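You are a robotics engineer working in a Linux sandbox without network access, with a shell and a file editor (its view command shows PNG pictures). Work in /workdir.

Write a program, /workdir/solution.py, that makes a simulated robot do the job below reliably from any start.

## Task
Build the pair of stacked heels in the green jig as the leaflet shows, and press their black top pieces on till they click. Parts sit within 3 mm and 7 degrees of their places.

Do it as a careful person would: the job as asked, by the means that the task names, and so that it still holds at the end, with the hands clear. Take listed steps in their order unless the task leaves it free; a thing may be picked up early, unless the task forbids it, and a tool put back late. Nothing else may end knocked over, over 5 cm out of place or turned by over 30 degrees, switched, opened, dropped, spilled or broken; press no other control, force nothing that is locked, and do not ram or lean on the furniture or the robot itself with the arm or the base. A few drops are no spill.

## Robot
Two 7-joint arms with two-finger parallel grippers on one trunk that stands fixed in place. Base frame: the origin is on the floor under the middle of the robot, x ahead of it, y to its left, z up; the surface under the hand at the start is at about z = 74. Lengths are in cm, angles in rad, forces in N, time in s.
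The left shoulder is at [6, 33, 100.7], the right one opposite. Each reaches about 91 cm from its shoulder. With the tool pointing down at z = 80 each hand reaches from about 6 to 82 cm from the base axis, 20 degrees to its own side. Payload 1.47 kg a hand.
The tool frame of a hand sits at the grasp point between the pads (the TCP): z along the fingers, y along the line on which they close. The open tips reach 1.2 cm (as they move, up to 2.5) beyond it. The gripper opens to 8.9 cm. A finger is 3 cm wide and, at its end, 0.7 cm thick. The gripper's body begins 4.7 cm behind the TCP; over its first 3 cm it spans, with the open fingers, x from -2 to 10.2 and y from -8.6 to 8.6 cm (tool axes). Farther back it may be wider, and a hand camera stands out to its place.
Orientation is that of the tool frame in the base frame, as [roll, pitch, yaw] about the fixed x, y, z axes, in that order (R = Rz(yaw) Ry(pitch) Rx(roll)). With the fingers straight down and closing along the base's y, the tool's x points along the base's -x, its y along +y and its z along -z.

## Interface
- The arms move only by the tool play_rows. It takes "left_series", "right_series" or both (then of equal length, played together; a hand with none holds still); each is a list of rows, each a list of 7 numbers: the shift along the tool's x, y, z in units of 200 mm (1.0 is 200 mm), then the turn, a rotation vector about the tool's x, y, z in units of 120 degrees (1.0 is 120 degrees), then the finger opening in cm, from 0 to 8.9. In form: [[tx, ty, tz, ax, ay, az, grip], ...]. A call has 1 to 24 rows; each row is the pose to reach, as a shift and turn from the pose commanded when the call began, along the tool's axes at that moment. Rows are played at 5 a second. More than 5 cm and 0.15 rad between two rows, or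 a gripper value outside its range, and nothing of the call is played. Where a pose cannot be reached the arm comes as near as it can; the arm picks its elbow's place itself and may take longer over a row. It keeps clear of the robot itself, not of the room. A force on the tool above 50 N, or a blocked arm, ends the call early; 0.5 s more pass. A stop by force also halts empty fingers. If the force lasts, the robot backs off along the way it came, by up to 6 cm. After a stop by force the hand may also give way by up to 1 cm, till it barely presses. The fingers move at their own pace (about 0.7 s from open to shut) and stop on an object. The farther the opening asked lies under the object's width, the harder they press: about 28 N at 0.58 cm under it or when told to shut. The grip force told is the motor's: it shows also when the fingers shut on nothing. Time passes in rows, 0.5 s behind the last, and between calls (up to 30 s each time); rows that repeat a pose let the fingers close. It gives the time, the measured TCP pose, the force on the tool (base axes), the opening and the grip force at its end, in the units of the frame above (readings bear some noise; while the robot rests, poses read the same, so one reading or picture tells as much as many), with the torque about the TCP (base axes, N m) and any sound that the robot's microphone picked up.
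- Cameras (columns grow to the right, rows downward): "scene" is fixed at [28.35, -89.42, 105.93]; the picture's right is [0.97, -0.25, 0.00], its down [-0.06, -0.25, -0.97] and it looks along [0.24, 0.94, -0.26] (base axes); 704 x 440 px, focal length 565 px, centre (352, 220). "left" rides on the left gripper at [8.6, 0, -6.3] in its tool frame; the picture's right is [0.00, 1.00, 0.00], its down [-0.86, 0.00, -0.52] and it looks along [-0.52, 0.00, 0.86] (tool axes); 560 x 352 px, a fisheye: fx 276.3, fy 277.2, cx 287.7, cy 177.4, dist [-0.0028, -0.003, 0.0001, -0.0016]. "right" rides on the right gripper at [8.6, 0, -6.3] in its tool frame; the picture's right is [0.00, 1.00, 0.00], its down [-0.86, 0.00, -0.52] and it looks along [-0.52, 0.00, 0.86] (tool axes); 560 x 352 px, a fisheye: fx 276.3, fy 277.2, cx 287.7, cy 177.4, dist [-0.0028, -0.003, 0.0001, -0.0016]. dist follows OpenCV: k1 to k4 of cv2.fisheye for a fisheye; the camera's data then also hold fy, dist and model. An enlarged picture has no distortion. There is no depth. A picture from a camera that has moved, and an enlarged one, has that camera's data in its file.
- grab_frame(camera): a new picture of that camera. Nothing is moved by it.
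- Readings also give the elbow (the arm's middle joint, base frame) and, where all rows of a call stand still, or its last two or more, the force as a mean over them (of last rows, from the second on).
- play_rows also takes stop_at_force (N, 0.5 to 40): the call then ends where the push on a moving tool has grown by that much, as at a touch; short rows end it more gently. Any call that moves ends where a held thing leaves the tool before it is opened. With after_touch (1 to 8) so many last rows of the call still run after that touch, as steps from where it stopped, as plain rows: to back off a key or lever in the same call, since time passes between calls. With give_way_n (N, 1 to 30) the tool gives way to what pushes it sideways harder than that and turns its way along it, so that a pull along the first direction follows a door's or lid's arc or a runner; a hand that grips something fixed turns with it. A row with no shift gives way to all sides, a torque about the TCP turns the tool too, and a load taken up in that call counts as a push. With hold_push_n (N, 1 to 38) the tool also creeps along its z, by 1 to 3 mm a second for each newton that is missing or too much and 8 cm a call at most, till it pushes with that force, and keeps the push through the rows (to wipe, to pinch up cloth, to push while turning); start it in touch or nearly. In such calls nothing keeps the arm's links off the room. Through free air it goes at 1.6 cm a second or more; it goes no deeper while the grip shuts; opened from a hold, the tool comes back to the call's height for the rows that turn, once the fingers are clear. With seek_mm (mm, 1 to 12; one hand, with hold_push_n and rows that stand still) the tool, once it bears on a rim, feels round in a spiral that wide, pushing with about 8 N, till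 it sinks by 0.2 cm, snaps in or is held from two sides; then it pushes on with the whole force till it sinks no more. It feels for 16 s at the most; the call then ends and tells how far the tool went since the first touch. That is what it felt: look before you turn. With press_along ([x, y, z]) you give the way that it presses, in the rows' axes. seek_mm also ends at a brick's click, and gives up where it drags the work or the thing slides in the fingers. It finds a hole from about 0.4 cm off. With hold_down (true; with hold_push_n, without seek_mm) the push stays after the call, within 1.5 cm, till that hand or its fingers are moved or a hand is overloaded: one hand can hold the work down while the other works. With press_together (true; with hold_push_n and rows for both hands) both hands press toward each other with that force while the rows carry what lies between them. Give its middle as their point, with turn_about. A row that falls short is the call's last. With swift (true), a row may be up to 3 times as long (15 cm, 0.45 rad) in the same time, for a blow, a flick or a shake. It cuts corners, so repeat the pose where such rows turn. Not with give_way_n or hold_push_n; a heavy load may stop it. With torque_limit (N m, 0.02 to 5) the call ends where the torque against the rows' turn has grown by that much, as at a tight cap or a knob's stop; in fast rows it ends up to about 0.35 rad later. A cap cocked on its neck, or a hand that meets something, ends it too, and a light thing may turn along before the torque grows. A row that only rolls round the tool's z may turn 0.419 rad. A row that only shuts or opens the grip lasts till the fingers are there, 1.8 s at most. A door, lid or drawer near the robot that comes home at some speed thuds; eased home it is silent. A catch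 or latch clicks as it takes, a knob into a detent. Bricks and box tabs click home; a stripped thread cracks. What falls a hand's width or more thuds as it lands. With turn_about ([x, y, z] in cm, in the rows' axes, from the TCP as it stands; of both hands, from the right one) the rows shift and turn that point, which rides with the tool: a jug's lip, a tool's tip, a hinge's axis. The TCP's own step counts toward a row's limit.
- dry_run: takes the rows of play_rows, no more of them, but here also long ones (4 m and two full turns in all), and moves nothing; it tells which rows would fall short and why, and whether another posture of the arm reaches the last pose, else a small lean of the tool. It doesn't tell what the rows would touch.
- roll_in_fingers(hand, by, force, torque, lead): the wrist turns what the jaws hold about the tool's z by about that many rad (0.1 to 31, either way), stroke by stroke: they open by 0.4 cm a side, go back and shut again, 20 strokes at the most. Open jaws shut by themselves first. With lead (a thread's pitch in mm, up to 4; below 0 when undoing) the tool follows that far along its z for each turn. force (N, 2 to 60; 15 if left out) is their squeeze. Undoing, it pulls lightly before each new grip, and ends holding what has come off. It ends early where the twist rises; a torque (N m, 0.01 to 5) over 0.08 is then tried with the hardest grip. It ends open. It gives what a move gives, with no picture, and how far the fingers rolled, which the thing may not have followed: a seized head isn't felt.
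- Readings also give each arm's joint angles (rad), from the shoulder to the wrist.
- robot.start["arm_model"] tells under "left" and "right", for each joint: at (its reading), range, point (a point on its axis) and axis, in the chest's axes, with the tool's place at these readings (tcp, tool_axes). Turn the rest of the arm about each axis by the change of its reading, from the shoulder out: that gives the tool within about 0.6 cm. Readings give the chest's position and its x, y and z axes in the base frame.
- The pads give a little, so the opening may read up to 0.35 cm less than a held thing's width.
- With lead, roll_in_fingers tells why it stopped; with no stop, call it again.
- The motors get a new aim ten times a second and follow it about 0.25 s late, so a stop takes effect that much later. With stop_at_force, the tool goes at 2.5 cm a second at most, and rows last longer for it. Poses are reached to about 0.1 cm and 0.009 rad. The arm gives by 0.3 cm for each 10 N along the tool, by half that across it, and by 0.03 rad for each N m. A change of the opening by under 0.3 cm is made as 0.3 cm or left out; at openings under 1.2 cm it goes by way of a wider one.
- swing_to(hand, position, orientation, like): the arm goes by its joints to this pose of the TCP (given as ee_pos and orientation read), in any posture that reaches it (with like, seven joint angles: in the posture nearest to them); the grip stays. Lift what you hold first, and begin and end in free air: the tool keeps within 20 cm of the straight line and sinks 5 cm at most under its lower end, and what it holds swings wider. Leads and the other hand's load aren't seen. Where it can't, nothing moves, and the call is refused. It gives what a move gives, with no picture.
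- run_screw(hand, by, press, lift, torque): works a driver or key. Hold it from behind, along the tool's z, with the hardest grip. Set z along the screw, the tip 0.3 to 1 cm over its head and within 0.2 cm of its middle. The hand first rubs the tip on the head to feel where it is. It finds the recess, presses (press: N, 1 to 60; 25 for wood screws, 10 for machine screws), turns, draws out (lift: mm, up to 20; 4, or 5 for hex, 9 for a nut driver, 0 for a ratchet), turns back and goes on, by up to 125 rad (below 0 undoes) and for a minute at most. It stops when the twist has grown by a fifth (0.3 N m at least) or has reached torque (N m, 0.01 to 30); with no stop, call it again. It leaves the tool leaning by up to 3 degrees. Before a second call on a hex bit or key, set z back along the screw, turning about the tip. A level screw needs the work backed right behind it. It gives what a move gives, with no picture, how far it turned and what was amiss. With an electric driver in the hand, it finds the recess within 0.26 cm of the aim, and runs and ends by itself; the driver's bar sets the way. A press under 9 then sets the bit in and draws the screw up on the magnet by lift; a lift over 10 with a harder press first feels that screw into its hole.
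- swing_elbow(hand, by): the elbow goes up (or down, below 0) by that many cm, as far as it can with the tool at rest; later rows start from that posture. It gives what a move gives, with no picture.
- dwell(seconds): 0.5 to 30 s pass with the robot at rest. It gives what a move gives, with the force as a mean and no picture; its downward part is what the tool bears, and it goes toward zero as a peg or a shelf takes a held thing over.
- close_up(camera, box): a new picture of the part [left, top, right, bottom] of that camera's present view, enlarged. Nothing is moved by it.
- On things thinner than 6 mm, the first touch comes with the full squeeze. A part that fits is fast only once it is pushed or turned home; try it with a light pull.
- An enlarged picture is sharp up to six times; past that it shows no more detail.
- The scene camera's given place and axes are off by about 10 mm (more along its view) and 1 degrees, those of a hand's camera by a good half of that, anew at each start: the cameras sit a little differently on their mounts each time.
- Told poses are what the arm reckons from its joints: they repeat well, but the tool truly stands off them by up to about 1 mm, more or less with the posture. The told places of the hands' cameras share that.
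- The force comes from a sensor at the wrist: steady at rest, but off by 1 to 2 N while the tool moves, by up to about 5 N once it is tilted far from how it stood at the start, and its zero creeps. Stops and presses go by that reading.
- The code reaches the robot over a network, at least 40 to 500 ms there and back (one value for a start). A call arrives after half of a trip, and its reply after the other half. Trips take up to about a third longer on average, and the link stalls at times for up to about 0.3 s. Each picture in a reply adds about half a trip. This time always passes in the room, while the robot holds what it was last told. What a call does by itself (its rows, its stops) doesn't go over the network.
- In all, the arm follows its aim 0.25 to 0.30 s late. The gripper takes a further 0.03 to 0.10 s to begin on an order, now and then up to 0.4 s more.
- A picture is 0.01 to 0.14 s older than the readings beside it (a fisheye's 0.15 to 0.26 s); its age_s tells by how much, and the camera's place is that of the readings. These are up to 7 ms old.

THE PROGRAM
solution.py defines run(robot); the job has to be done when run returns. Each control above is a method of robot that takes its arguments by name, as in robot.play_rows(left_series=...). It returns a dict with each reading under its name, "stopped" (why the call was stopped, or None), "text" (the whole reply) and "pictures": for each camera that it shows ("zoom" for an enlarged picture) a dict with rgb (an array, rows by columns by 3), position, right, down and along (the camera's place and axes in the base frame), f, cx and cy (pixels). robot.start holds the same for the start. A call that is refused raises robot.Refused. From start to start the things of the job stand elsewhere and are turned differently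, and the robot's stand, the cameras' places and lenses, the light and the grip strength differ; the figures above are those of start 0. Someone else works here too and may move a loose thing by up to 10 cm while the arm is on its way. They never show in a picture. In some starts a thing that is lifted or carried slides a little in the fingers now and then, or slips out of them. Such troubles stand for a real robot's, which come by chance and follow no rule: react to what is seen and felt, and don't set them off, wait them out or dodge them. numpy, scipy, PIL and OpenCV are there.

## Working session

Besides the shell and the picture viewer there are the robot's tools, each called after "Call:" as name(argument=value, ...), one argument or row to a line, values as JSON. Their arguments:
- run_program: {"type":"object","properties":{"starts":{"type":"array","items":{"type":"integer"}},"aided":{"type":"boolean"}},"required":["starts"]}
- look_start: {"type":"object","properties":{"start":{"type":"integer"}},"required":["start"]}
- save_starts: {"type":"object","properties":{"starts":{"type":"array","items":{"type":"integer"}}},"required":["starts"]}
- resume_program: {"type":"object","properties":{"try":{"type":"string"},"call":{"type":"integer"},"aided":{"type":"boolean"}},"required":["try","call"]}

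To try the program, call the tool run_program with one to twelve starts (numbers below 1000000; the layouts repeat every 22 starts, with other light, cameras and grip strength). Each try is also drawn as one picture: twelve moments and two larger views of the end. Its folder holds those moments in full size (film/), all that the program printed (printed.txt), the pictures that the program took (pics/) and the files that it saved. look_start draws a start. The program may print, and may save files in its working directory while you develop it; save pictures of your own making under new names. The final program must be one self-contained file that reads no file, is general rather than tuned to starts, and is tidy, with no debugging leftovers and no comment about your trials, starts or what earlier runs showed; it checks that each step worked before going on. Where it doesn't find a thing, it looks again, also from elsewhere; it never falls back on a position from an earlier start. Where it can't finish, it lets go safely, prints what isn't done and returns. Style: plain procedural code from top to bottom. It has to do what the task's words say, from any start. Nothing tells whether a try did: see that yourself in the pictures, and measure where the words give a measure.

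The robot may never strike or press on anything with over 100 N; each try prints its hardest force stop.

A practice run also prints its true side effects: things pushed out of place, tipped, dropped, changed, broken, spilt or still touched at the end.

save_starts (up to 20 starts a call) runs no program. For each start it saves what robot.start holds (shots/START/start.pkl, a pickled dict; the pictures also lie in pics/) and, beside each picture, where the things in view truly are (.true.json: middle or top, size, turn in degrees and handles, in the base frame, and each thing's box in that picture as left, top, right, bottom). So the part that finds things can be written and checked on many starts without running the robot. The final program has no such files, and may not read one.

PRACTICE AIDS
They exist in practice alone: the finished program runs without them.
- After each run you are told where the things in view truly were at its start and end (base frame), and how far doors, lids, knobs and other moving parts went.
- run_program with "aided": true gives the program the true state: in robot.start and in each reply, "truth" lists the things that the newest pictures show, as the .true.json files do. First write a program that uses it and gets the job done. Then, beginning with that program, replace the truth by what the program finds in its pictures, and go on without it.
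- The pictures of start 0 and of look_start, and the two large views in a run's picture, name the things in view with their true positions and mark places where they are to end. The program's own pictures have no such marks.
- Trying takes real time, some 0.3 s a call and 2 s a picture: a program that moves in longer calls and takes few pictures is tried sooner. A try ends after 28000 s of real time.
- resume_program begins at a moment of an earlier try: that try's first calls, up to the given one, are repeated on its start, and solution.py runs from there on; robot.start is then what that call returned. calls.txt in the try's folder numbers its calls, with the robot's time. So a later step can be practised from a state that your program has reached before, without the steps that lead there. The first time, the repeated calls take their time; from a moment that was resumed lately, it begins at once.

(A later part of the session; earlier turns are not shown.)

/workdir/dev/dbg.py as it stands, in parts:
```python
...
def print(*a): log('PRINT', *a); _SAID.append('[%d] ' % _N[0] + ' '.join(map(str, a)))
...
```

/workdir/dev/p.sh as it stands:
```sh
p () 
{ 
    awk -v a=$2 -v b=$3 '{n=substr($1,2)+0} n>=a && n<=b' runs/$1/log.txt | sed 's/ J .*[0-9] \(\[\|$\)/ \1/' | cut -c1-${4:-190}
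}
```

Call:
run_program(
  starts=[47,48,50,52,53,54],
  aided=true,
)

```text
start 47: the program ran to its end; ended at 667 s after 276 calls; force stops 0; side effects: none; picture: runs/020_start47/film.png
truly, at the start (base frame, cm): heel seat middle [41.4, -3.9, 74.7], turned -82.0 degrees; heel dowel middle [73.2, 10.7, 76.9], turned -64.0 degrees; heel dowel middle [75.4, 6.2, 76.9], turned -64.0 degrees; heel lift middle [42.7, -17.0, 74.5], turned 165.0 degrees; heel lift middle [50.8, -17.3, 74.5], turned -15.0 degrees; heel lift middle [74.1, -14.1, 74.5], turned -104.0 degrees; heel seat middle [73.0, -26.7, 74.7], turned 157.0 degrees; heel dowel middle [65.9, -35.3, 76.9], turned -82.0 degrees; heel dowel middle [66.6, -40.2, 76.9], turned -82.0 degrees; heel lift middle [48.1, -31.3, 74.5], turned 22.0 degrees; heel lift middle [57.0, -37.2, 74.5], turned -115.0 degrees; heel lift middle [67.6, -49.4, 74.5], turned 81.0 degrees; top piece middle [65.5, 24.3, 74.5], turned 12.0 degrees; top piece middle [34.8, -47.0, 74.5], turned -107.0 degrees; dowel holder middle [66.3, -37.8, 75.0], turned -82.0 degrees; dowel holder middle [74.3, 8.5, 75.0], turned -64.0 degrees
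truly, at the end (base frame, cm): heel seat middle [61.2, -8.9, 75.7], turned -90.0 degrees; heel dowel middle [60.7, -7.8, 77.7], turned -90.0 degrees; heel dowel middle [60.7, -10.0, 77.7], turned -22.0 degrees; heel lift middle [61.1, -8.9, 77.0], turned -90.0 degrees; heel lift middle [61.0, -8.9, 78.0], turned -90.0 degrees; heel lift middle [60.9, -21.0, 79.0], turned -89.0 degrees; heel seat middle [61.2, -21.0, 75.7], turned -91.0 degrees; heel dowel middle [60.7, -22.1, 77.7], turned -10.0 degrees; heel dowel middle [60.8, -19.9, 77.7], turned -34.0 degrees; heel lift middle [61.1, -21.0, 77.0], turned -91.0 degrees; heel lift middle [61.1, -21.0, 78.0], turned -91.0 degrees; heel lift middle [60.9, -8.9, 79.0], turned -90.0 degrees; top piece middle [60.8, -8.9, 80.1], turned -91.0 degrees; top piece middle [60.9, -21.0, 80.1], turned -89.0 degrees; dowel holder middle [66.3, -37.8, 75.0], turned -82.0 degrees
[276] Both heels are built and their top pieces have clicked on. | injected 0

start 48: the program ran to its end; ended at 796 s after 318 calls; force stops 0; side effects: none; picture: runs/020_start48/film.png
truly, at the start (base frame, cm): heel seat middle [77.8, 0.8, 74.7], turned 117.0 degrees; heel dowel middle [80.9, 34.5, 76.9], turned -125.0 degrees; heel dowel middle [78.0, 30.4, 76.9], turned -125.0 degrees; heel lift middle [66.7, 32.2, 74.5], turned -11.0 degrees; heel lift middle [73.0, 11.8, 74.5], turned 81.0 degrees; heel lift middle [56.9, 45.0, 74.5], turned -125.0 degrees; heel seat middle [64.7, -28.6, 74.7], turned 160.0 degrees; heel dowel middle [67.0, -8.0, 76.9], turned -120.0 degrees; heel dowel middle [64.5, -12.3, 76.9], turned -120.0 degrees; heel lift middle [35.4, -30.9, 74.5], turned 167.0 degrees; heel lift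 middle [76.2, -24.3, 74.5], turned -112.0 degrees; heel lift middle [45.6, -39.4, 74.5], turned -63.0 degrees; top piece middle [49.0, 11.5, 74.5], turned 98.0 degrees; top piece middle [47.2, -1.5, 74.5], turned 61.0 degrees; dowel holder middle [65.8, -10.2, 75.0], turned -120.0 degrees
truly, at the end (base frame, cm): heel seat middle [61.2, 16.0, 75.7], turned -90.0 degrees; heel dowel middle [60.7, 17.1, 77.7], turned 146.0 degrees; heel dowel middle [60.7, 14.9, 77.7], turned -124.0 degrees; heel lift middle [61.1, 16.0, 77.0], turned -89.0 degrees; heel lift middle [61.0, 16.0, 78.0], turned -89.0 degrees; heel lift middle [60.9, 16.0, 79.0], turned -89.0 degrees; heel seat middle [61.2, 3.9, 75.7], turned -91.0 degrees; heel lift middle [61.2, 3.9, 77.0], turned -92.0 degrees; heel lift middle [61.1, 3.9, 78.0], turned -90.0 degrees; heel lift middle [61.0, 3.9, 79.0], turned -89.0 degrees; top piece middle [60.8, 16.0, 80.1], turned -89.0 degrees; top piece middle [60.9, 3.9, 80.1], turned -90.0 degrees; dowel holder middle [79.4, 32.4, 75.0], turned -125.0 degrees
[60] Trouble: a seat slipped out of the fingers.
[239] Trouble: a red lift slipped out of the fingers.
[318] Both heels are built and their top pieces have clicked on. | injected 0

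start 50: the program ran to its end; ended at 736 s after 293 calls; force stops 0; side effects: none; picture: runs/020_start50/film.png
truly, at the start (base frame, cm): heel seat middle [46.1, -9.9, 74.7], turned 49.0 degrees; heel dowel middle [74.8, 27.2, 76.9], turned -80.0 degrees; heel dowel middle [75.7, 22.3, 76.9], turned -80.0 degrees; heel lift middle [67.0, 43.0, 74.5], turned -26.0 degrees; heel lift middle [80.2, 11.0, 74.5], turned -39.0 degrees; heel lift middle [56.3, 22.7, 74.5], turned -166.0 degrees; heel seat middle [74.7, -39.4, 74.7], turned 54.0 degrees; heel dowel middle [76.8, -19.6, 76.9], turned -108.0 degrees; heel dowel middle [75.3, -24.4, 76.9], turned -108.0 degrees; heel lift middle [58.5, -37.8, 74.5], turned 61.0 degrees; heel lift middle [78.1, 1.8, 74.5], turned -147.0 degrees; heel lift middle [46.4, -29.8, 74.5], turned -75.0 degrees; top piece middle [65.4, 17.1, 74.5], turned -178.0 degrees; top piece middle [55.0, -28.7, 74.5], turned -10.0 degrees; dowel holder middle [75.2, 24.8, 75.0], turned -80.0 degrees
truly, at the end (base frame, cm): heel seat middle [66.1, -11.1, 75.7], turned -90.0 degrees; heel dowel middle [65.7, 0.0, 77.7], turned -85.0 degrees; heel dowel middle [65.7, 2.2, 77.7], turned -142.0 degrees; heel lift middle [66.1, 1.1, 77.0], turned -91.0 degrees; heel lift middle [66.0, 1.1, 78.0], turned -90.0 degrees; heel lift middle [65.9, 1.1, 79.0], turned -90.0 degrees; heel seat middle [66.2, 1.1, 75.7], turned -90.0 degrees; heel lift middle [66.1, -11.2, 77.0], turned -90.0 degrees; heel lift middle [66.0, -11.2, 78.0], turned -91.0 degrees; heel lift middle [65.9, -11.2, 79.0], turned -91.0 degrees; top piece middle [65.8, 1.1, 80.1], turned -90.0 degrees; top piece middle [65.8, -11.1, 80.1], turned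 -91.0 degrees; dowel holder middle [75.2, 24.8, 75.0], turned -80.0 degrees; dowel holder middle [76.0, -21.9, 75.0], turned -108.0 degrees
[293] Both heels are built and their top pieces have clicked on. | injected 0

start 52: the program ran to its end; ended at 832 s after 315 calls; force stops 0; side effects: none; picture: runs/020_start52/film.png
truly, at the start (base frame, cm): heel seat middle [47.4, -18.0, 74.7], turned 39.0 degrees; heel dowel middle [65.3, 21.6, 76.9], turned -72.0 degrees; heel dowel middle [66.9, 16.8, 76.9], turned -72.0 degrees; heel lift middle [44.8, 6.4, 74.5], turned 100.0 degrees; heel lift middle [67.7, 8.1, 74.5], turned -160.0 degrees; heel lift middle [43.8, -8.3, 74.5], turned -33.0 degrees; heel seat middle [54.9, -7.8, 74.7], turned 15.0 degrees; heel dowel middle [63.8, -32.7, 76.9], turned -64.0 degrees; heel dowel middle [66.0, -37.2, 76.9], turned -64.0 degrees; heel lift middle [53.7, -32.4, 74.5], turned -81.0 degrees; heel lift middle [85.3, -16.8, 74.5], turned 117.0 degrees; heel lift middle [73.8, -47.8, 74.5], turned 12.0 degrees; top piece middle [62.2, 33.9, 74.5], turned 126.0 degrees; top piece middle [91.7, -33.9, 74.5], turned 141.0 degrees; dowel holder middle [66.1, 19.2, 75.0], turned -72.0 degrees; dowel holder middle [64.9, -34.9, 75.0], turned -64.0 degrees
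truly, at the end (base frame, cm): heel seat middle [66.1, -16.1, 75.7], turned -90.0 degrees; heel dowel middle [65.9, -5.2, 77.7], turned 4.0 degrees; heel dowel middle [65.9, -3.0, 77.7], turned -88.0 degrees; heel lift middle [66.1, -16.1, 77.0], turned -91.0 degrees; heel lift middle [66.2, -4.1, 78.0], turned -90.0 degrees; heel lift middle [66.0, -4.0, 79.0], turned -90.0 degrees; heel seat middle [66.3, -4.1, 75.7], turned -90.0 degrees; heel lift middle [66.3, -4.1, 77.0], turned -90.0 degrees; heel lift middle [66.0, -16.1, 78.0], turned -91.0 degrees; heel lift middle [65.9, -16.1, 79.0], turned -91.0 degrees; top piece middle [66.0, -4.1, 80.1], turned -90.0 degrees; top piece middle [65.8, -16.1, 80.1], turned -91.0 degrees; dowel holder middle [64.9, -34.8, 75.0], turned -64.0 degrees; dowel holder middle [66.1, 19.2, 75.0], turned -72.0 degrees
[182] Trouble: a brown lift does not sit in its place.
[315] Both heels are built and their top pieces have clicked on. | injected 0

start 53: the program ran to its end; ended at 678 s after 289 calls; force stops 0; side effects: none; picture: runs/020_start53/film.png
truly, at the start (base frame, cm): heel seat middle [56.2, 8.7, 74.7], turned 83.0 degrees; heel dowel middle [67.6, 20.1, 76.9], turned -117.0 degrees; heel dowel middle [65.3, 15.7, 76.9], turned -117.0 degrees; heel lift middle [47.8, 32.4, 74.5], turned -59.0 degrees; heel lift middle [72.6, -8.2, 74.5], turned 165.0 degrees; heel lift middle [45.8, 9.3, 74.5], turned -11.0 degrees; heel seat middle [73.2, -30.3, 74.7], turned -17.0 degrees; heel dowel middle [81.2, -31.3, 76.9], turned -89.0 degrees; heel dowel middle [81.3, -36.3, 76.9], turned -89.0 degrees; heel lift middle [45.1, -21.6, 74.5], turned -13.0 degrees; heel lift middle [69.5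, -44.7, 74.5], turned 153.0 degrees; heel lift middle [37.8, -43.9, 74.5], turned -110.0 degrees; top piece middle [42.6, -7.1, 74.5], turned 34.0 degrees; top piece middle [53.5, -31.5, 74.5], turned -173.0 degrees; dowel holder middle [66.4, 17.9, 75.0], turned -117.0 degrees
truly, at the end (base frame, cm): heel seat middle [61.1, -16.1, 75.7], turned -90.0 degrees; heel lift middle [61.1, -4.1, 77.0], turned -90.0 degrees; heel lift middle [61.0, -4.1, 78.0], turned -89.0 degrees; heel lift middle [60.9, -4.1, 79.0], turned -89.0 degrees; heel seat middle [61.2, -4.1, 75.7], turned -90.0 degrees; heel dowel middle [60.7, -17.2, 77.7], turned -78.0 degrees; heel dowel middle [60.7, -15.0, 77.7], turned -168.0 degrees; heel lift middle [61.0, -16.1, 77.0], turned -89.0 degrees; heel lift middle [61.0, -16.1, 78.0], turned -89.0 degrees; heel lift middle [60.9, -16.1, 79.0], turned -89.0 degrees; top piece middle [60.8, -16.1, 80.1], turned -89.0 degrees; top piece middle [60.8, -4.1, 80.1], turned -88.0 degrees; dowel holder middle [81.2, -33.8, 75.0], turned -89.0 degrees; dowel holder middle [66.4, 17.8, 75.0], turned -117.0 degrees
[57] Trouble: the fingers did not get hold of a seat.
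[75] Trouble: a seat is not where it was.
[289] Both heels are built and their top pieces have clicked on. | injected 0

start 54: the program ran to its end; ended at 902 s after 306 calls; force stops 0; side effects: none; picture: runs/020_start54/film.png
truly, at the start (base frame, cm): heel seat middle [56.1, 26.5, 74.7], turned 110.0 degrees; heel dowel middle [74.2, 24.6, 76.9], turned -127.0 degrees; heel dowel middle [71.2, 20.6, 76.9], turned -127.0 degrees; heel lift middle [39.7, 36.4, 74.5], turned -103.0 degrees; heel lift middle [37.6, 6.4, 74.5], turned 169.0 degrees; heel lift middle [55.6, 46.2, 74.5], turned 99.0 degrees; heel seat middle [44.9, -7.3, 74.7], turned -27.0 degrees; heel dowel middle [66.8, -18.1, 76.9], turned -78.0 degrees; heel dowel middle [67.8, -22.9, 76.9], turned -78.0 degrees; heel lift middle [55.0, -22.0, 74.5], turned -66.0 degrees; heel lift middle [74.6, -3.8, 74.5], turned 155.0 degrees; heel lift middle [69.9, -32.6, 74.5], turned -91.0 degrees; top piece middle [43.8, 23.2, 74.5], turned 174.0 degrees; top piece middle [76.8, -21.1, 74.5], turned -111.0 degrees
truly, at the end (base frame, cm): heel seat middle [61.2, 5.9, 75.7], turned -90.0 degrees; heel dowel middle [60.7, 7.0, 77.7], turned -129.0 degrees; heel lift middle [61.1, -6.1, 77.0], turned -90.0 degrees; heel lift middle [61.1, -6.1, 78.0], turned -90.0 degrees; heel lift middle [61.0, -6.1, 79.0], turned -90.0 degrees; heel seat middle [61.2, -6.1, 75.7], turned -90.0 degrees; heel dowel middle [60.7, 4.8, 77.7], turned -20.0 degrees; heel lift middle [61.1, 5.9, 77.0], turned -90.0 degrees; heel lift middle [61.0, 5.9, 78.0], turned -90.0 degrees; heel lift middle [61.0, 5.9, 79.0], turned -89.0 degrees; top piece middle [60.9, -6.1, 80.1], turned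 -90.0 degrees; top piece middle [60.9, 5.9, 80.1], turned -90.0 degrees; dowel holder middle [67.3, -20.5, 75.0], turned -77.0 degrees; dowel holder middle [72.7, 22.6, 75.0], turned -127.0 degrees
[56] Trouble: a seat slipped out of the fingers.
[174] Trouble: a brown lift slipped out of the fingers.
[306] Both heels are built and their top pieces have clicked on. | injected 0
```

```bash
cd /workdir; cat dev/stats.py; python3 dev/stats.py 020; grep -n "sits\|PRINT\|examine" runs/020_start52/log.txt | cut -c1-260 | sed -n 6,14p; source dev/p.sh; p 020_start53 48 80 220
```

```text
import re,sys,glob,collections,numpy as np
S=collections.defaultdict(list); out=[]
for pat in sys.argv[1:]:
  for f in sorted(glob.glob('/workdir/runs/%s*/log.txt'%pat)):
    run=f.split('/')[-2]; L=open(f).read().split('\n'); kind=None; clicks=[]; ev=[]; F=0
    for l in L:
        n=l[1:l.find(' ')]
        m=re.search(r'\] ===== (\w+)',l)
        if m: kind=m[1]
        m=re.search(r'\] sits (\w+) (\w+) ([\d.]+)',l)
        if m: S['sits '+m[1]+' '+m[2]].append((float(m[3]),run+':'+n))
        m=re.search(r'\] again (\w+) ([\d.]+)',l)
        if m: S['again '+m[1]].append((float(m[2]),run+':'+n))
        m=re.search(r'\] load \(.*?\) ((?:\w+ [\d.]+ )+)',l)
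        if m: S['load '+kind].append((max(map(float,m[1].split()[1::2])),run+':'+n))
        m=re.search(r'\] place (\w+) ([\d.]+)',l)
        if m: S['place '+m[1]].append((float(m[2]),run+':'+n))
        if 'feel' in l and 'False' in l: ev.append(n+':miss-'+kind)
        if 'swing' in l: ev.append(n+':'+('swing' if 'REFUSED' not in l else 'REFUSED'))
        if 'heard' in l:
            m=re.search(r'F \[.*?, .*?, (.*?)\]',l); ev.append(n+':'+re.search(r'heard: ([^\']*)',l)[1]+'@'+m[1])
        m=re.search(r'F \[(.*?)\]',l)
        if m and kind!='press': F=max(F,np.linalg.norm(eval(m[1])))
    print(run,'maxF %.0f'%F,' '.join(ev))
for k in sorted(S):
    v=sorted(S[k],reverse='False' in k); print('%-18s n=%3d med %.2f  worst %s'%(k,len(v),np.median([a for a,_ in v]),' '.join('%.2f@%s'%(a,b.replace('_start','/')) for a,b in v[:3])))
020_start47 maxF 5 3:swing 241:snap@22.2 267:snap@30.4
020_start48 maxF 3 3:swing 6:swing 52:swing 280:snap@22.0 308:snap@37.7
020_start50 maxF 3 3:swing 50:swing 257:snap@22.6 284:snap@29.9
020_start52 maxF 6 3:swing 63:swing 157:miss-dowel 282:snap@29.7 312:snap@2.5
020_start53 maxF 3 3:swing 50:swing 254:snap@29.9 281:snap@22.2
020_start54 maxF 4 5:swing 182:swing 276:snap@21.0 299:snap@20.6
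again brown        n= 13 med 0.80  worst 0.71@020/52:170 0.74@020/47:136 0.77@020/50:169
again holder       n= 24 med 0.88  worst 0.76@020/47:81 0.76@020/54:111 0.78@020/54:140
again red          n= 13 med 0.82  worst 0.78@020/47:211 0.79@020/47:196 0.80@020/52:237
again seat         n= 16 med 0.93  worst 0.11@020/53:75 0.90@020/47:67 0.90@020/48:88
again tan          n= 14 med 0.87  worst 0.82@020/47:167 0.84@020/50:184 0.85@020/52:53
again top          n= 13 med 0.86  worst 0.83@020/47:252 0.83@020/52:267 0.85@020/50:242
load brown         n= 12 med 0.81  worst 0.73@020/52:197 0.76@020/54:158 0.77@020/47:141
load dowel         n= 25 med 0.81  worst 0.73@020/52:126 0.74@020/52:112 0.76@020/47:85
load red           n= 12 med 0.80  worst 0.77@020/54:252 0.78@020/50:217 0.79@020/47:201
load seat          n= 12 med 0.88  worst 0.83@020/52:85 0.83@020/52:99 0.84@020/50:71
load tan           n= 12 med 0.81  worst 0.78@020/47:171 0.79@020/47:185 0.79@020/53:199
load top           n= 12 med 0.72  worst 0.65@020/52:271 0.66@020/48:295 0.68@020/52:299
place brown        n= 12 med 0.80  worst 0.62@020/47:171 0.67@020/47:185 0.69@020/50:188
place pocket       n= 12 med 0.76  worst 0.68@020/47:57 0.69@020/50:85 0.72@020/52:99
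place red          n= 12 med 0.78  worst 0.59@020/50:246 0.62@020/53:270 0.73@020/47:256
place seat         n= 37 med 0.90  worst 0.71@020/50:174 0.76@020/50:158 0.77@020/54:190
place tan          n= 12 med 0.82  worst 0.74@020/48:253 0.76@020/54:237 0.79@020/53:229
sits False brown   n=  1 med 0.56  worst 0.56@020/52:182
sits True brown    n= 12 med 0.81  worst 0.75@020/52:190 0.77@020/48:170 0.77@020/52:204
sits True dowel    n= 24 med 0.86  worst 0.81@020/52:118 0.83@020/50:150 0.85@020/47:119
sits True red      n= 12 med 0.82  worst 0.78@020/52:249 0.78@020/53:221 0.79@020/54:244
sits True seat     n= 12 med 0.81  worst 0.75@020/50:91 0.78@020/52:91 0.80@020/47:63
sits True tan      n= 12 med 0.84  worst 0.83@020/52:233 0.84@020/47:178 0.84@020/47:192
164:[166 426] sits True dowel 0.87 (65.85 -5.03 79.96 | 0.3 0.5 -90.0) dowe[65.9, -5.1, 77.7] y1.0 t0
182:[182 470] sits False brown 0.56 (66.25 -16.08 77.60 | -0.0 0.3 -90.2) seat[66.2, -15.9, 75.7] y-90.0 t0 lift[66.2, -15.9, 77.0] y-90.0 t0
183:[182 470] PRINT Trouble: a brown lift does not sit in its place.
189:[188 484] examine [ 66.27 -15.75] 0.64 0.61 0.61 0.61 0.56 (66.15 -15.83 77.54 | 2.1 0.6 -89.9) [ 66.17 -15.82  77.04] seat[66.2, -15.9, 75.7] y-90.0 t0 lift[66.2, -15.9, 77.0] y-90.0 t0 dowe[65.8, -14.8, 77.7] y-47.0 t0 dowe[65.8, -17.0, 77.7] y2.0 t0
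191:[190 517] sits True brown 0.75 (66.12 -15.83 77.41 | 0.3 0.1 -90.0) seat[66.2, -15.9, 75.7] y-90.0 t0 lift[66.2, -15.9, 77.0] y-90.0 t0
207:[204 549] sits True brown 0.77 (66.26 -3.89 77.46 | -0.1 0.0 -89.6) seat[66.3, -4.0, 75.7] y-90.0 t0 lift[66.3, -3.9, 77.0] y-90.0 t0
223:[218 582] sits True tan 0.84 (66.17 -15.90 78.44 | -0.0 0.3 -89.5) seat[66.2, -15.9, 75.7] y-90.0 t0 lift[66.2, -15.9, 77.0] y-90.0 t0 lift[66.1, -16.0, 78.0] y-90.0 t0
240:[233 619] sits True tan 0.83 (66.30 -3.94 78.51 | 0.2 -0.0 -90.5) seat[66.3, -4.0, 75.7] y-90.0 t0 lift[66.3, -4.0, 77.0] y-90.0 t0 lift[66.2, -4.0, 78.0] y-91.0 t0
258:[249 655] sits True red 0.78 (66.19 -15.90 79.46 | 0.0 -0.4 -90.0) seat[66.2, -15.9, 75.7] y-90.0 t0 lift[66.2, -15.9, 77.0] y-90.0 t0 lift[66.1, -16.0, 78.0] y-90.0 t0 lift[66.0, -16.0, 79.0] y-90.0 t0
[48 100]   . play_ l 24  [58.48, 38.38, 95.2] F [0.0, 0.1, 0.0] gap 8.89 
[49 120]   . play_ l 8  [58.03, 50.02, 97.93] F [0.1, 0.1, -0.1] gap 8.89 
[50 122]   . swing l 0  [58.05, 50.0, 97.93] F [-0.3, 0.3, 0.0] gap 8.89 
[51 124]   . play_ r 13  [73.18, -30.1, 83.27] F [0.5, 0.2, 0.0] gap 7.28 
[53 127] again seat 0.93 (73.17 -30.29 75.45 | 0.0 0.0 -16.7) seat[73.2, -30.3, 74.7] y-17.0 t0
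[53 127] upturned seat False holes 0.93
[54 127]   . play_ r 20 stop=5 [73.18, -30.2, 76.85] F [0.3, 0.1, 0.0] gap 7.28 
[55 133]   . play_ r 3  [73.18, -30.2, 76.86] F [0.3, 0.3, 0.0] gap 4.88 
[56 134]   . play_ r 3  [73.18, -30.21, 76.86] F [0.3, 0.2, 0.0] gap 7.28 
[57 136]   . play_ r 8  [73.17, -30.18, 83.27] F [0.3, 0.2, -0.3] gap 7.28 
[57 138] PRINT Trouble: the fingers did not get hold of a seat.
[57 138] ===== seat right 1 1.6 (56.32 8.60 75.52 | 0.1 0.2 83.3) (61.19 -16.10 76.50 | 0.0 0.0 -90.1) (0.00 0.05 1.33 | 180.0 0.0 0.0)
[58 138]   . play_ r 18  [56.32, 8.67, 83.14] F [0.1, 0.3, -0.1] gap 7.28 
[60 143] again seat 0.94 (56.23 8.70 75.47 | 0.1 -0.1 83.4) seat[56.2, 8.7, 74.7] y83.0 t0
[60 143] upturned seat False holes 0.94
[61 143]   . play_ r 20 stop=5 [56.22, 8.71, 76.81] F [0.3, 0.2, 0.0] gap 7.28 
[62 148]   . play_ r 3  [56.23, 8.71, 76.84] F [0.3, 0.2, 0.2] gap 5.68 
[63 150]   . play_ r 24  [59.36, -3.48, 84.35] F [0.2, 0.4, -0.6] gap 5.68 
[64 155]   . play_ r 12  [61.31, -11.08, 84.31] F [0.1, 0.3, -0.5] gap 5.68 
[65 158] load (0.16 0.02 -0.02 | 0.2 -0.2 0.0) seat 0.86 (61.29 -11.24 82.95 | 0.1 0.0 -89.8) seat[61.4, -11.3, 82.2] y-90.0 t0
[65 158] place pocket 0.81 (61.17 -15.95 76.50 | 0.0 0.0 -90.0) (61.17 -15.95 76.50 | 0.0 0.0 -90.0) cal [ 61.18 -15.95]
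[66 158]   . play_ r 23 stop=5 [61.21, -15.76, 78.76] F [0.1, 0.3, -0.4] gap 5.68 
[67 163]   . play_ r 10 stop=3.5 [61.23, -15.78, 77.85] F [0.1, 0.3, -0.4] gap 5.68 
[68 166]   . play_ r 2 stop=4 [61.25, -15.77, 77.83] F [0.2, 0.5, 1.5] gap 5.68 
[68 167] feel seat True [ 0.06  0.02 -0.03]
[69 167]   . play_ r 3  [61.24, -15.76, 77.73] F [0.2, 0.2, 0.1] gap 7.28 
[70 168]   . play_ r 7  [61.24, -15.77, 83.21] F [0.4, 0.2, -0.4] gap 7.28 
[71 170] sits True seat 0.80 (61.24 -15.85 76.44 | -0.1 0.0 -89.8) seat[61.3, -16.0, 75.7] y-90.0 t0
[71 170] ===== seat right 0 1.8 (73.17 -30.28 75.50 | 0.0 0.0 -16.7) (61.20 -4.10 76.50 | 0.0 0.0 -90.1) (0.00 0.05 1.33 | 180.0 0.0 180.0)
[72 170]   . play_ r 24  [68.66, -24.82, 83.2] F [0.2, 0.4, -0.1] gap 7.28 
[73 176]   . play_ r 16  [73.15, -30.24, 83.22] F [0.2, 0.1, -0.1] gap 7.28 
[75 180] again seat 0.11 (73.19 -30.23 75.54 | -0.1 -0.2 -11.8) 
[75 180] PRINT Trouble: a seat is not where it was.
[75 180] ===== seat right 0 1.6 (66.68 -35.17 75.46 | -0.1 -0.2 -20.7) (61.20 -4.10 76.50 | 0.0 0.0 -90.1) (0.00 0.05 1.33 | 180.0 0.0 0.0)
[76 180]   . play_ r 24  [67.59, -34.38, 83.23] F [-0.2, 0.5, -0.4] gap 7.28 
[77 186]   . play_ r 6  [66.71, -35.17, 83.28] F [0.2, 0.3, -0.1] gap 7.28 
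[79 188] again seat 0.93 (66.75 -35.13 75.47 | 0.1 0.0 -20.9) seat[66.7, -35.2, 74.7] y-21.0 t0
[79 188] upturned seat False holes 0.92
[80 188]   . play_ r 20 stop=5 [66.78, -35.1, 76.82] F [0.2, 0.3, 0.0] gap 7.28 
```

```bash
cd /workdir; source dev/p.sh; p 020_start52 295 316 220; p 020_start52 150 162 220; p 020_start52 172 183 220; python3 dev/show.py 020_start52 182 190 s=1
```

```text
[295 768]   . play_ l 21 stop=5 [62.27, 33.97, 76.44] F [-0.5, -0.7, 0.4] gap 6.75 
[296 773]   . play_ l 3  [62.26, 33.98, 76.47] F [-0.6, -0.7, 0.5] gap 4.87 
[297 775]   . play_ l 24  [64.02, 2.04, 83.89] F [-0.2, -0.3, 0.0] gap 4.87 
[298 781]   . play_ l 7  [64.44, -7.99, 83.86] F [-0.5, -0.6, 0.1] gap 4.87 
[299 783] load (-0.09 -0.05 0.03 | -0.1 -0.6 0.2) top 0.68 top 0.57 (64.64 -7.89 82.45 | -0.2 -0.4 -90.0) iece[64.4, -8.0, 81.9] y-90.0 t1
[299 783] place red 0.78 tip 0.73 tip 0.66 (66.21 -3.92 80.51 | 0.0 0.0 -90.1) (66.22 -3.93 80.51 | 0.0 0.0 -89.9) cal [66.23 -3.96]
[300 783]   . play_ l 13 stop=5 [66.0, -4.01, 82.81] F [-0.4, -0.4, 0.1] gap 5.08 
[301 786]   . play_ l 10 stop=3.5 [66.02, -3.99, 82.11] F [-0.3, -0.3, 2.1] gap 5.08 
[302 789]   . play_ l 3  [65.97, -4.04, 82.12] F [-0.1, 0.2, 1.2] gap 5.08 
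[303 790]   . play_ l 3 stop=4 [66.0, -4.13, 82.11] F [-0.5, -0.1, 1.0] gap 5.08 ['stopped in row 3 (left hand): ']
[303 792] feel top True [-0.02 -0.09  0.2 ]
[304 792]   . play_ l 3  [66.01, -4.13, 82.11] F [-0.5, -0.5, 0.3] gap 6.68 
[305 793]   . play_ l 7  [66.02, -4.09, 87.05] F [-0.4, -0.3, 0.1] gap 6.68 
[305 795] ===== press 0
[306 795]   . play_ l 24  [65.77, -3.98, 84.37] F [-0.7, -0.8, 0.3] gap 0.0 
[307 802]   . play_ l 6  [65.84, -4.02, 83.98] F [-0.4, -0.4, 0.2] gap 0.0 
[308 803]   . play_ l 20 stop=5 [65.81, -3.94, 83.12] F [-0.5, -0.3, 0.9] gap 0.0 ['stopped in row 17 (left hand):']
[309 808]   . play_ l 14 hold=12 give=2 [65.83, -3.95, 83.1] F [-2.0, 0.4, 11.5] gap 0.0 
[310 811]   . play_ l 14 hold=22 give=2 [65.81, -3.95, 83.08] F [-1.2, -0.6, 21.7] gap 0.0 
[311 815]   . play_ l 14 hold=30 give=2 [65.79, -3.95, 83.05] F [-0.9, -0.2, 29.2] gap 0.0 
[312 818]   . play_ l 14 hold=38 give=2 [65.79, -3.95, 83.03] F [-1.4, 0.2, 2.5] gap 0.0 ['heard: snap', 'stops so far: 1', 'stopped in row 14 (left hand): the arm was blocked; the commanded pose is now the measured one'
[313 822]   . play_ l 10 hold=2 give=2 [65.78, -3.93, 83.03] F [-0.2, -0.7, 1.4] gap 0.0 ['stops so far: 1']
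[314 825]   . play_ l 7  [65.82, -3.88, 87.95] F [-0.5, -0.4, 0.2] gap 0.0 ['stops so far: 1']
[315 827]   . play_ l 22  [58.02, 50.06, 97.94] F [-0.4, -0.5, 0.4] gap 0.0 ['stops so far: 1']
[315 832] PRINT Both heels are built and their top pieces have clicked on.
[315 832] real time 1195.7859313488007
[150 387] again holder 0.90 (66.12 19.28 76.02 | 0.1 -0.0 108.2) dowe[65.3, 21.6, 76.9] y-72.0 t0
[151 387]   . play_ l 15 stop=5 [64.83, 21.66, 79.8] F [-0.2, -0.1, 0.7] gap 1.96 
[152 392]   . play_ l 3  [64.84, 21.66, 79.81] F [-0.3, -0.1, 0.8] gap 0.8 
[153 394]   . play_ l 20  [63.15, -9.55, 86.81] F [-0.5, -0.1, 0.7] gap 0.8 
[154 399] load (0.01 0.07 -0.01 | -0.3 -0.2 -0.0) dowel 0.76 (63.23 -9.15 86.12 | -0.5 -0.1 68.1) dowe[63.3, -9.1, 83.9] y1.0 t0
[154 399] place seat 0.93 (65.89 -5.00 80.01 | 0.0 0.0 68.0) (65.89 -5.00 80.01 | 0.0 0.0 68.0) cal [65.83 -5.06]
[155 399]   . play_ l 21 stop=5 [65.77, -5.35, 82.23] F [-0.5, -0.1, 0.6] gap 0.8 
[156 404]   . play_ l 10 stop=3.5 [65.84, -5.39, 81.71] F [-0.6, 0.1, 1.3] gap 0.8 ['stopped in row 10 (left hand):']
[157 407]   . play_ l 5 stop=6 [65.89, -5.45, 81.7] F [-1.4, 0.5, 5.7] gap 0.8 
[157 408] feel dowel False [ 0.08 -0.05  1.01]
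[158 408]   . play_ l 7  [65.56, -5.21, 86.53] F [-0.5, 0.0, 0.6] gap 0.8 
[159 410]   . play_ l 5  [62.94, -9.39, 86.68] F [-0.4, 0.0, 0.6] gap 0.8 
[160 412] load (-0.02 -0.02 -0.01 | 0.1 -0.1 0.0) dowel 0.76 (63.03 -9.01 85.99 | 0.1 -0.3 68.1) dowe[63.1, -9.0, 83.8] y1.0 t0
[160 412] place seat 0.93 (65.88 -5.04 80.01 | 0.0 0.0 68.0) (65.88 -5.04 80.01 | 0.0 0.0 68.0) cal [65.83 -5.06]
[161 412]   . play_ l 21 stop=5 [65.8, -5.42, 82.24] F [-0.6, 0.0, 0.6] gap 0.8 
[162 417]   . play_ l 10 stop=3.5 [65.75, -5.43, 81.28] F [-1.9, -1.2, 0.9] gap 0.8 
[172 444]   . play_ r 3  [44.81, 6.49, 76.53] F [0.8, 0.2, 1.9] gap 5.56 
[173 445]   . play_ r 24  [56.96, -3.54, 83.8] F [0.6, 0.3, -0.2] gap 5.56 
[174 451]   . play_ r 14  [66.19, -10.97, 83.8] F [0.7, 0.4, -0.9] gap 5.56 
[175 454] load (-0.07 -0.02 -0.11 | 0.2 -0.7 -0.4) brown 0.78 (66.20 -10.90 82.32 | 0.1 -0.7 -90.5) lift[66.2, -10.9, 81.8] y-90.0 t1
[175 454] place seat 0.93 tip 0.77 tip 0.83 (66.13 -15.87 77.49 | 0.0 0.0 -90.2) (66.13 -15.88 77.49 | 0.0 0.0 -90.1) cal [ 66.15 -15.98]
[176 454]   . play_ r 14 stop=5 [66.07, -16.0, 82.9] F [0.8, 0.2, -0.7] gap 5.56 
[177 458]   . play_ r 10 stop=3.5 [66.13, -16.01, 82.02] F [0.9, 0.1, -0.7] gap 5.56 
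[178 461]   . play_ r 2  [66.14, -16.02, 82.02] F [0.6, 0.0, -0.8] gap 5.56 
[179 462]   . play_ r 18 stop=4 [66.15, -15.95, 79.08] F [0.9, -0.2, 0.0] gap 5.56 ['stopped in row 18 (right hand)']
[179 466] feel brown True [0.02 0.02 0.11]
[180 466]   . play_ r 3  [66.15, -15.94, 79.08] F [0.8, -0.1, -0.4] gap 7.1 
[181 468]   . play_ r 7  [66.16, -15.97, 84.05] F [0.6, 0.1, -0.7] gap 7.1 
[182 470] sits False brown 0.56 (66.25 -16.08 77.60 | -0.0 0.3 -90.2) seat[66.2, -15.9, 75.7] y-90.0 t0 lift[66.2, -15.9, 77.0] y-90.0 t0
[182 470] PRINT Trouble: a brown lift does not sit in its place.
[182 470] ===== look for brown [ 66.15 -15.95  79.08]
[183 470]   . play_ r 18  [62.11, -16.52, 94.19] F [0.7, -0.2, -0.6] gap 8.89 
```

View /tmp/a.png

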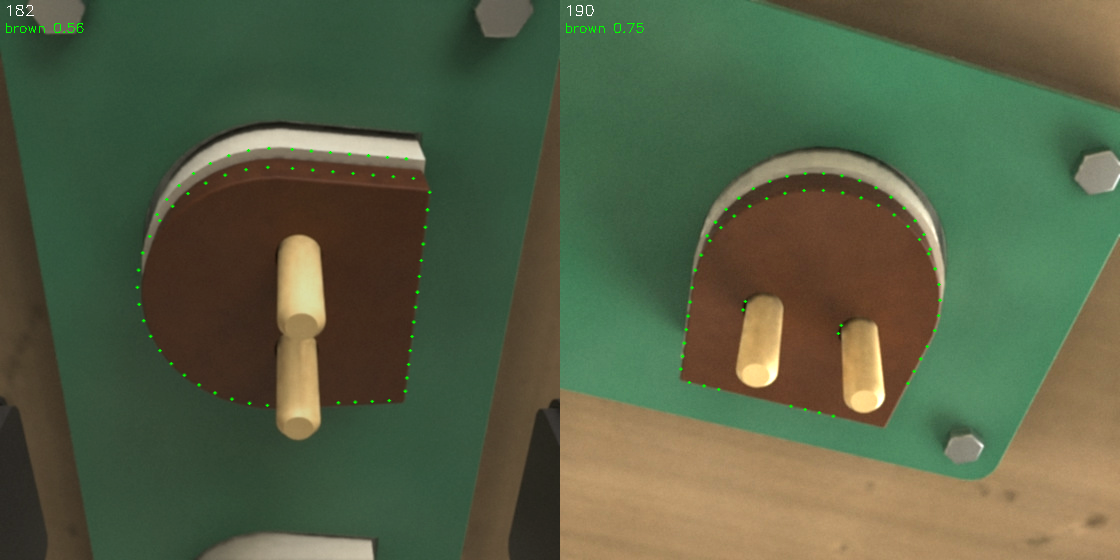

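```bash
cd /workdir; grep -H "heard: .*snap" runs/01[3-9]*/log.txt runs/02*/log.txt | sed 's/runs\///; s/\/log.txt//' | cut -c1-150; grep -l "arm was blocked" runs/*/log.txt | head -30; cat dev/show.py; cat dev/t_stray.py
```

```text
015_start0:[305 770]   . play_ l 14 hold=30 give=2 [60.77, 6.06, 82.94] F [0.7, 0.5, 29.8] gap 0.0 J 0.0 0.7 0.5 1.6 -0.4 1.0 -0.9 ['heard: snap']
015_start0:[344 881]   . play_ r 14 hold=38 give=2 [60.71, -5.92, 82.95] F [-0.8, 0.3, 38.7] gap 0.0 J 0.2 0.6 0.3 1.6 -0.2 0.9 -1.0 ['heard: snap']
015_start11:[242 603]   . play_ r 14 hold=30 give=2 [60.8, -21.09, 82.98] F [0.1, 0.2, 29.1] gap 0.0 J 0.1 0.5 0.2 1.9 -0.1 0.8 -1.3 ['heard: snap']
015_start11:[275 689]   . play_ l 14 hold=22 give=2 [60.75, -9.06, 83.01] F [-0.8, 0.3, 21.7] gap 0.0 J 0.5 1.0 0.3 1.0 -0.3 1.2 -0.8 ['heard: snap']
015_start3:[243 576]   . play_ l 14 hold=38 give=2 [60.79, -9.22, 83.0] F [-0.1, -0.5, 37.6] gap 0.0 J 0.4 1.0 0.4 1.0 -0.4 1.2 -0.7 ['heard: snap']
015_start3:[263 630]   . play_ r 14 hold=22 give=2 [60.93, -21.05, 83.0] F [-0.6, -0.1, 21.4] gap 0.0 J 0.1 0.5 0.1 1.8 -0.1 0.8 -1.3 ['heard: snap']
015_start9:[282 695]   . play_ r 14 hold=22 give=2 [60.92, -3.97, 82.96] F [-0.7, -0.3, 21.5] gap 0.0 J 0.0 0.7 0.6 1.5 -0.5 1.0 -0.8 ['heard: snap']
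015_start9:[304 756]   . play_ r 14 hold=30 give=2 [60.84, -15.94, 82.97] F [-2.3, -1.3, 31.5] gap 0.0 J -0.2 0.6 0.7 1.8 -0.5 0.9 -1.0 ['heard: snap'
018_start32:[403 1111]   . play_ r 14 hold=30 give=2 [60.75, -6.1, 82.9] F [-1.9, -1.5, 30.8] gap 0.0 J 0.2 0.6 0.4 1.6 -0.3 0.9 -0.9 ['heard: snap']
018_start32:[433 1196]   . play_ r 14 hold=22 give=2 [60.69, 5.94, 82.89] F [-1.3, 0.0, 21.0] gap 0.0 J 0.4 0.9 0.3 1.2 -0.3 1.1 -0.8 ['heard: snap']
018_start33:[484 1266]   . play_ r 14 hold=30 give=2 [60.76, -8.97, 82.9] F [-1.1, 0.5, 29.4] gap 0.0 J 0.3 0.6 0.2 1.7 -0.1 0.9 -1.1 ['heard: snap']
018_start33:[636 1704]   . play_ r 14 hold=30 give=2 [60.71, -21.03, 82.92] F [-1.3, 0.2, 30.1] gap 0.0 J -0.2 0.5 0.4 1.8 -0.3 0.8 -1.2 ['heard: snap
018_start44:[367 909]   . play_ l 14 hold=38 give=2 [60.87, 5.92, 82.97] F [-0.4, -0.3, 37.1] gap 0.0 J 0.2 0.6 0.3 1.6 -0.3 0.9 -1.0 ['heard: snap']
019_start45:[632 1966]   . play_ r 14 hold=22 give=2 [60.75, -8.89, 82.92] F [1.2, 0.8, 22.1] gap 0.0 J 0.3 0.6 0.2 1.7 -0.1 0.9 -1.1 ['heard: snap']
019_start45:[721 2275]   . play_ r 14 hold=22 give=2 [60.79, -20.92, 82.93] F [-0.6, -0.4, 22.0] gap 0.0 J -0.3 0.5 0.6 1.8 -0.4 0.9 -1.1 ['heard: sna
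019_start49:[434 1182]   . play_ r 14 hold=30 give=2 [60.73, -6.0, 82.97] F [-0.3, -0.7, 30.0] gap 0.0 J 0.1 0.7 0.5 1.6 -0.4 1.0 -0.9 ['heard: snap']
019_start49:[502 1419]   . play_ r 14 hold=30 give=2 [60.69, 6.0, 82.97] F [-0.9, -0.5, 30.6] gap 0.0 J 0.3 0.9 0.6 1.2 -0.5 1.1 -0.7 ['heard: snap']
019_start51:[445 1142]   . play_ l 14 hold=30 give=2 [60.7, -4.23, 82.96] F [-1.6, 0.7, 30.4] gap 0.0 J 0.5 0.8 0.2 1.3 -0.2 1.1 -0.9 ['heard: snap']
019_start51:[500 1272]   . play_ r 14 hold=22 give=2 [60.77, -15.99, 82.92] F [-1.8, -0.2, 21.1] gap 0.0 J 0.4 0.5 -0.1 1.8 0.0 0.8 -1.3 ['heard: snap
020_start47:[241 569]   . play_ l 14 hold=22 give=2 [60.73, -9.15, 82.96] F [-1.4, 0.4, 22.2] gap 0.0 J 0.3 1.0 0.7 1.0 -0.6 1.3 -0.7 ['heard: snap']
020_start47:[267 638]   . play_ r 14 hold=30 give=2 [60.95, -21.15, 83.2] F [-1.6, -0.7, 30.4] gap 0.0 J 0.0 0.5 0.2 1.9 -0.1 0.8 -1.3 ['heard: snap']
020_start48:[280 687]   . play_ r 14 hold=22 give=2 [60.81, 3.96, 83.01] F [-0.7, -0.7, 22.0] gap 0.0 J 0.3 0.8 0.5 1.3 -0.4 1.1 -0.8 ['heard: snap']
020_start48:[308 765]   . play_ l 14 hold=38 give=2 [60.74, 15.99, 82.9] F [0.1, -0.7, 37.7] gap 0.0 J -0.0 0.5 0.4 1.8 -0.3 0.9 -1.1 ['heard: snap']
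020_start50:[257 631]   . play_ r 14 hold=22 give=2 [65.75, -10.84, 83.01] F [-2.8, -0.2, 22.6] gap 0.0 J 0.5 0.7 -0.1 1.4 0.1 1.0 -1.3 ['heard: snap'
020_start50:[284 706]   . play_ l 14 hold=30 give=2 [65.84, 0.95, 82.99] F [-2.7, 0.1, 29.9] gap 0.0 J 0.3 0.9 0.3 1.1 -0.3 1.1 -0.9 ['heard: snap']
020_start52:[282 735]   . play_ r 14 hold=30 give=2 [65.78, -15.95, 82.97] F [0.0, 0.1, 29.7] gap 0.0 J 0.4 0.7 -0.2 1.5 0.2 0.9 -1.4 ['heard: snap']
020_start52:[312 818]   . play_ l 14 hold=38 give=2 [65.79, -3.95, 83.03] F [-1.4, 0.2, 2.5] gap 0.0 J 0.5 1.0 0.1 0.9 -0.1 1.2 -1.0 ['heard: snap', '
020_start53:[254 584]   . play_ r 14 hold=30 give=2 [60.72, -3.9, 82.94] F [-0.5, -0.4, 29.9] gap 0.0 J 0.4 0.6 0.1 1.6 -0.1 0.9 -1.1 ['heard: snap']
020_start53:[281 652]   . play_ r 14 hold=22 give=2 [60.76, -15.92, 82.96] F [-1.1, -0.5, 22.2] gap 0.0 J 0.1 0.5 0.2 1.8 -0.1 0.9 -1.2 ['heard: snap'
020_start54:[276 808]   . play_ r 14 hold=22 give=2 [60.79, -5.92, 83.02] F [-0.8, -0.4, 21.0] gap 0.0 J 0.2 0.6 0.3 1.6 -0.2 0.9 -1.0 ['heard: snap']
020_start54:[299 875]   . play_ r 14 hold=22 give=2 [60.77, 6.0, 82.99] F [-1.2, -0.5, 20.6] gap 0.0 J 0.4 0.9 0.3 1.2 -0.2 1.1 -0.8 ['heard: snap']
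runs/020_start52/log.txt
"""show.py run n1 n2 ... : pictures of calls with the fits drawn; out /tmp/a.png"""
import pickle, sys, glob
exec(''.join(open(f).read() for f in sorted(glob.glob('/workdir/dev/p[1-2]_*.py'))))
def load(run):
    d = pickle.load(open(glob.glob('/workdir/runs/%s*/views.pkl' % run)[0] if '_' not in run else '/workdir/runs/%s/views.pkl' % run, 'rb'))
    world.update(d['world']); world['exams'] = d.get('exams', [])
    for v in d['views']:
        v['rgb'] = cv2.imdecode(v['jpg'], 1); v['image'] = v['rgb'].astype(np.float32)
    return d['views']
def draw(v, fits=None, s=1.0, dots=True):
    im = cv2.resize(np.clip(v['rgb'] * min(2.0, 215 / np.percentile(v['rgb'], 99.5)), 0, 255).astype(np.uint8), None, fx=s, fy=s, interpolation=cv2.INTER_CUBIC)
    for k, (kind, T, sup, blocks, guess, eye) in enumerate(v['fits'] if fits is None else fits):
        e = apply(inverse(T), eye[:3, 3]); rows = shape_edges(kind, e)
        rows = rows[((e - rows[:, :3]) * rows[:, 6:]).sum(1) >= 0]
        P = apply(T, rows[:, :3]); P = P[in_sight(v, P, blocks)]
        c = [(0, 255, 0), (255, 0, 255), (0, 200, 255), (255, 255, 0)][k % 4]
        for u in project(v, P, eye) if dots else []:
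            cv2.circle(im, tuple(np.round((u * s - .5) * 16).astype(int)), 16, c, -1, cv2.LINE_AA, 4)
        cv2.putText(im, '%s %.2f' % (kind, sup), (4, 32 + 14 * k), 0, .45, c)
    cv2.putText(im, str(v['n']), (4, 15), 0, .5, (255, 255, 255))
    return im
def sheet(ims, cols=3, out='/tmp/a.png'):
    h, w = max(i.shape[0] for i in ims), max(i.shape[1] for i in ims); cols = min(cols, len(ims))
    W = np.zeros((-(-len(ims) // cols) * h, cols * w, 3), np.uint8)
    for k, i in enumerate(ims): W[k // cols * h:k // cols * h + i.shape[0], k % cols * w:k % cols * w + i.shape[1]] = i
    cv2.imwrite(out, W[..., ::-1])
if __name__ == '__main__':
    V = {v['n']: v for v in load(sys.argv[1])}
    opt = dict(a.split('=') for a in sys.argv[2:] if '=' in a)
    sheet([draw(V[int(n)], s=float(opt.get('s', 1)), dots='nodots' not in opt) for n in sys.argv[2:] if '=' not in n], int(opt.get('cols', 3)))
"""t_stray.py [kind=..] runs...: redo the examinations offline"""
import sys,time; sys.path.insert(0,'/workdir/dev')
from show import *
exec(open('/workdir/dev/p5_plan.py').read()); exec(open('/workdir/dev/p9_main.py').read())
np.set_printoptions(precision=1, suppress=True, linewidth=200)
opt=dict(a.split('=') for a in sys.argv[1:] if '=' in a)
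for run in [a for a in sys.argv[1:] if '=' not in a]:
    V={v['n']:v for v in load(run)}
    for e in world['exams']:
        if e['kind'] not in opt.get('kind',e['kind']) or str(e['views'][1]) not in opt.get('n',str(e['views'][1])).split(','): continue
        obstacles=lambda: e['known']; t=time.time()
        T,s=identify(e['kind'],V[e['above']],[dict(V[n],blocks=list(V[n]['blocks'])) for n in e['views']],e['spot'])
        m=middle_of(e['kind'],T) if T is not None else e['spot']; tr=min(e['truth'],key=lambda t:np.linalg.norm(t['centre']-m))
        print(run[-7:],e['views'][1],e['kind'],'%.0fs %.2f'%(time.time()-t,s),m,'t%d'%np.degrees(tilt_of(T)) if T is not None else '','|',tr['name'][5:9],'off %.1f'%np.linalg.norm(tr['centre']-m),'t',tr['tilt'],flush=True)
```

```bash
cd /workdir; cat > solution.py <<'EOF'
import numpy as np
def run(robot):
    def show(tag, r):
        print(tag, r['left_ee_pos'], r['left_contact_force'], r['stopped'], [l for l in r['text'].split('\n') if l.startswith('heard')])
    show('start', robot.start)
    for k in range(7):
        r = robot.play_rows(left_series=[[0, 0, 0.05 * (i + 1) / 20, 0, 0, 0, 0] for i in range(3)] + [[0, 0, 0.15 / 20, 0, 0, 0, 0]] * 2)
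        show('row %d' % k, r)
        if r['stopped']: break
    for f in (22, 30, 38, 38):
        r = robot.play_rows(left_series=[[0] * 7] * 14, hold_push_n=f, give_way_n=2)
        show('hold %d' % f, r)
    r = robot.play_rows(left_series=[[0, 0, 0.05 * (i + 1) / 20, 0, 0, 0, 0] for i in range(11)] + [[0, 0, 0.55 / 20, 0, 0, 0, 0]], give_way_n=2)
    show('45', r)
EOF
sed -n 305,316p runs/020_start52/calls.txt | cut -c1-200
```

```text
305 795.4 s play_rows
306 801.5 s play_rows
307 803.4 s play_rows
308 807.6 s play_rows
309 811.1 s play_rows
310 814.6 s play_rows
311 818.1 s play_rows
312 822.1 s play_rows
313 824.8 s play_rows
314 826.9 s play_rows
315 832.0 s play_rows
```

Call:
resume_program(
  try="020_start52",
  call=311,
)

```text
start 52: the program ran to its end; ended at 847 s after 12 calls; force stops 0; side effects: heel top1 is still touched; picture: runs/021_start52/film.png
truly, at the start (base frame, cm): heel seat middle [47.4, -18.0, 74.7], turned 39.0 degrees; heel dowel middle [65.3, 21.6, 76.9], turned -72.0 degrees; heel dowel middle [66.9, 16.8, 76.9], turned -72.0 degrees; heel lift middle [44.8, 6.4, 74.5], turned 100.0 degrees; heel lift middle [67.7, 8.1, 74.5], turned -160.0 degrees; heel lift middle [43.8, -8.3, 74.5], turned -33.0 degrees; heel seat middle [54.9, -7.8, 74.7], turned 15.0 degrees; heel dowel middle [63.8, -32.7, 76.9], turned -64.0 degrees; heel dowel middle [66.0, -37.2, 76.9], turned -64.0 degrees; heel lift middle [53.7, -32.4, 74.5], turned -81.0 degrees; heel lift middle [85.3, -16.8, 74.5], turned 117.0 degrees; heel lift middle [73.8, -47.8, 74.5], turned 12.0 degrees; top piece middle [62.2, 33.9, 74.5], turned 126.0 degrees; top piece middle [91.7, -33.9, 74.5], turned 141.0 degrees; dowel holder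 middle [66.1, 19.2, 75.0], turned -72.0 degrees; dowel holder middle [64.9, -34.9, 75.0], turned -64.0 degrees
truly, at the end (base frame, cm): heel seat middle [66.1, -16.1, 75.7], turned -90.0 degrees; heel dowel middle [65.7, -5.0, 77.7], turned 4.0 degrees; heel dowel middle [65.7, -2.8, 77.7], turned -87.0 degrees; heel lift middle [66.1, -16.1, 77.0], turned -91.0 degrees; heel lift middle [66.0, -4.0, 78.0], turned -90.0 degrees; heel lift middle [65.9, -3.9, 79.0], turned -90.0 degrees; heel seat middle [66.2, -3.9, 75.7], turned -90.0 degrees; heel dowel middle [65.7, -15.0, 77.7], turned -58.0 degrees; heel dowel middle [65.7, -17.2, 77.7], turned 3.0 degrees; heel lift middle [66.1, -3.9, 77.0], turned -90.0 degrees; heel lift middle [66.0, -16.1, 78.0], turned -91.0 degrees; heel lift middle [65.9, -16.1, 79.0], turned -91.0 degrees; top piece middle [65.8, -3.9, 80.1], turned -90.0 degrees; top piece middle [65.8, -16.1, 80.1], turned -91.0 degrees; dowel holder middle [66.1, 19.2, 75.0], turned -72.0 degrees; dowel holder middle [64.9, -34.8, 75.0], turned -64.0 degrees
start [65.79, -3.92, 83.04] [-0.9, -0.2, 29.2] None []
row 0 [65.78, -3.93, 83.02] [-1.9, 0.4, 31.4] None []
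row 1 [65.77, -3.95, 82.96] [-3.9, 1.8, 34.0] None ['heard: snap']
row 2 [65.77, -3.96, 82.96] [-4.9, 2.3, 35.4] None []
row 3 [65.77, -3.96, 82.96] [-6.4, 3.4, 38.1] None []
row 4 [65.78, -3.96, 82.96] [-7.8, 3.2, 39.4] None []
row 5 [65.78, -3.96, 82.95] [-8.6, 4.5, 41.9] None []
row 6 [65.77, -3.95, 82.95] [-8.0, 3.3, 42.5] None []
hold 22 [65.73, -3.92, 82.98] [0.7, -0.9, 22.2] None []
hold 30 [65.73, -3.94, 82.97] [0.0, -0.7, 29.5] None []
hold 38 [65.74, -3.94, 82.96] [-0.5, -0.6, 36.8] None []
hold 38 [65.77, -3.97, 82.96] [-1.0, -0.1, 38.2] None []
45 [65.57, -3.8, 83.01] [-0.7, -0.5, 3.8] None []
```

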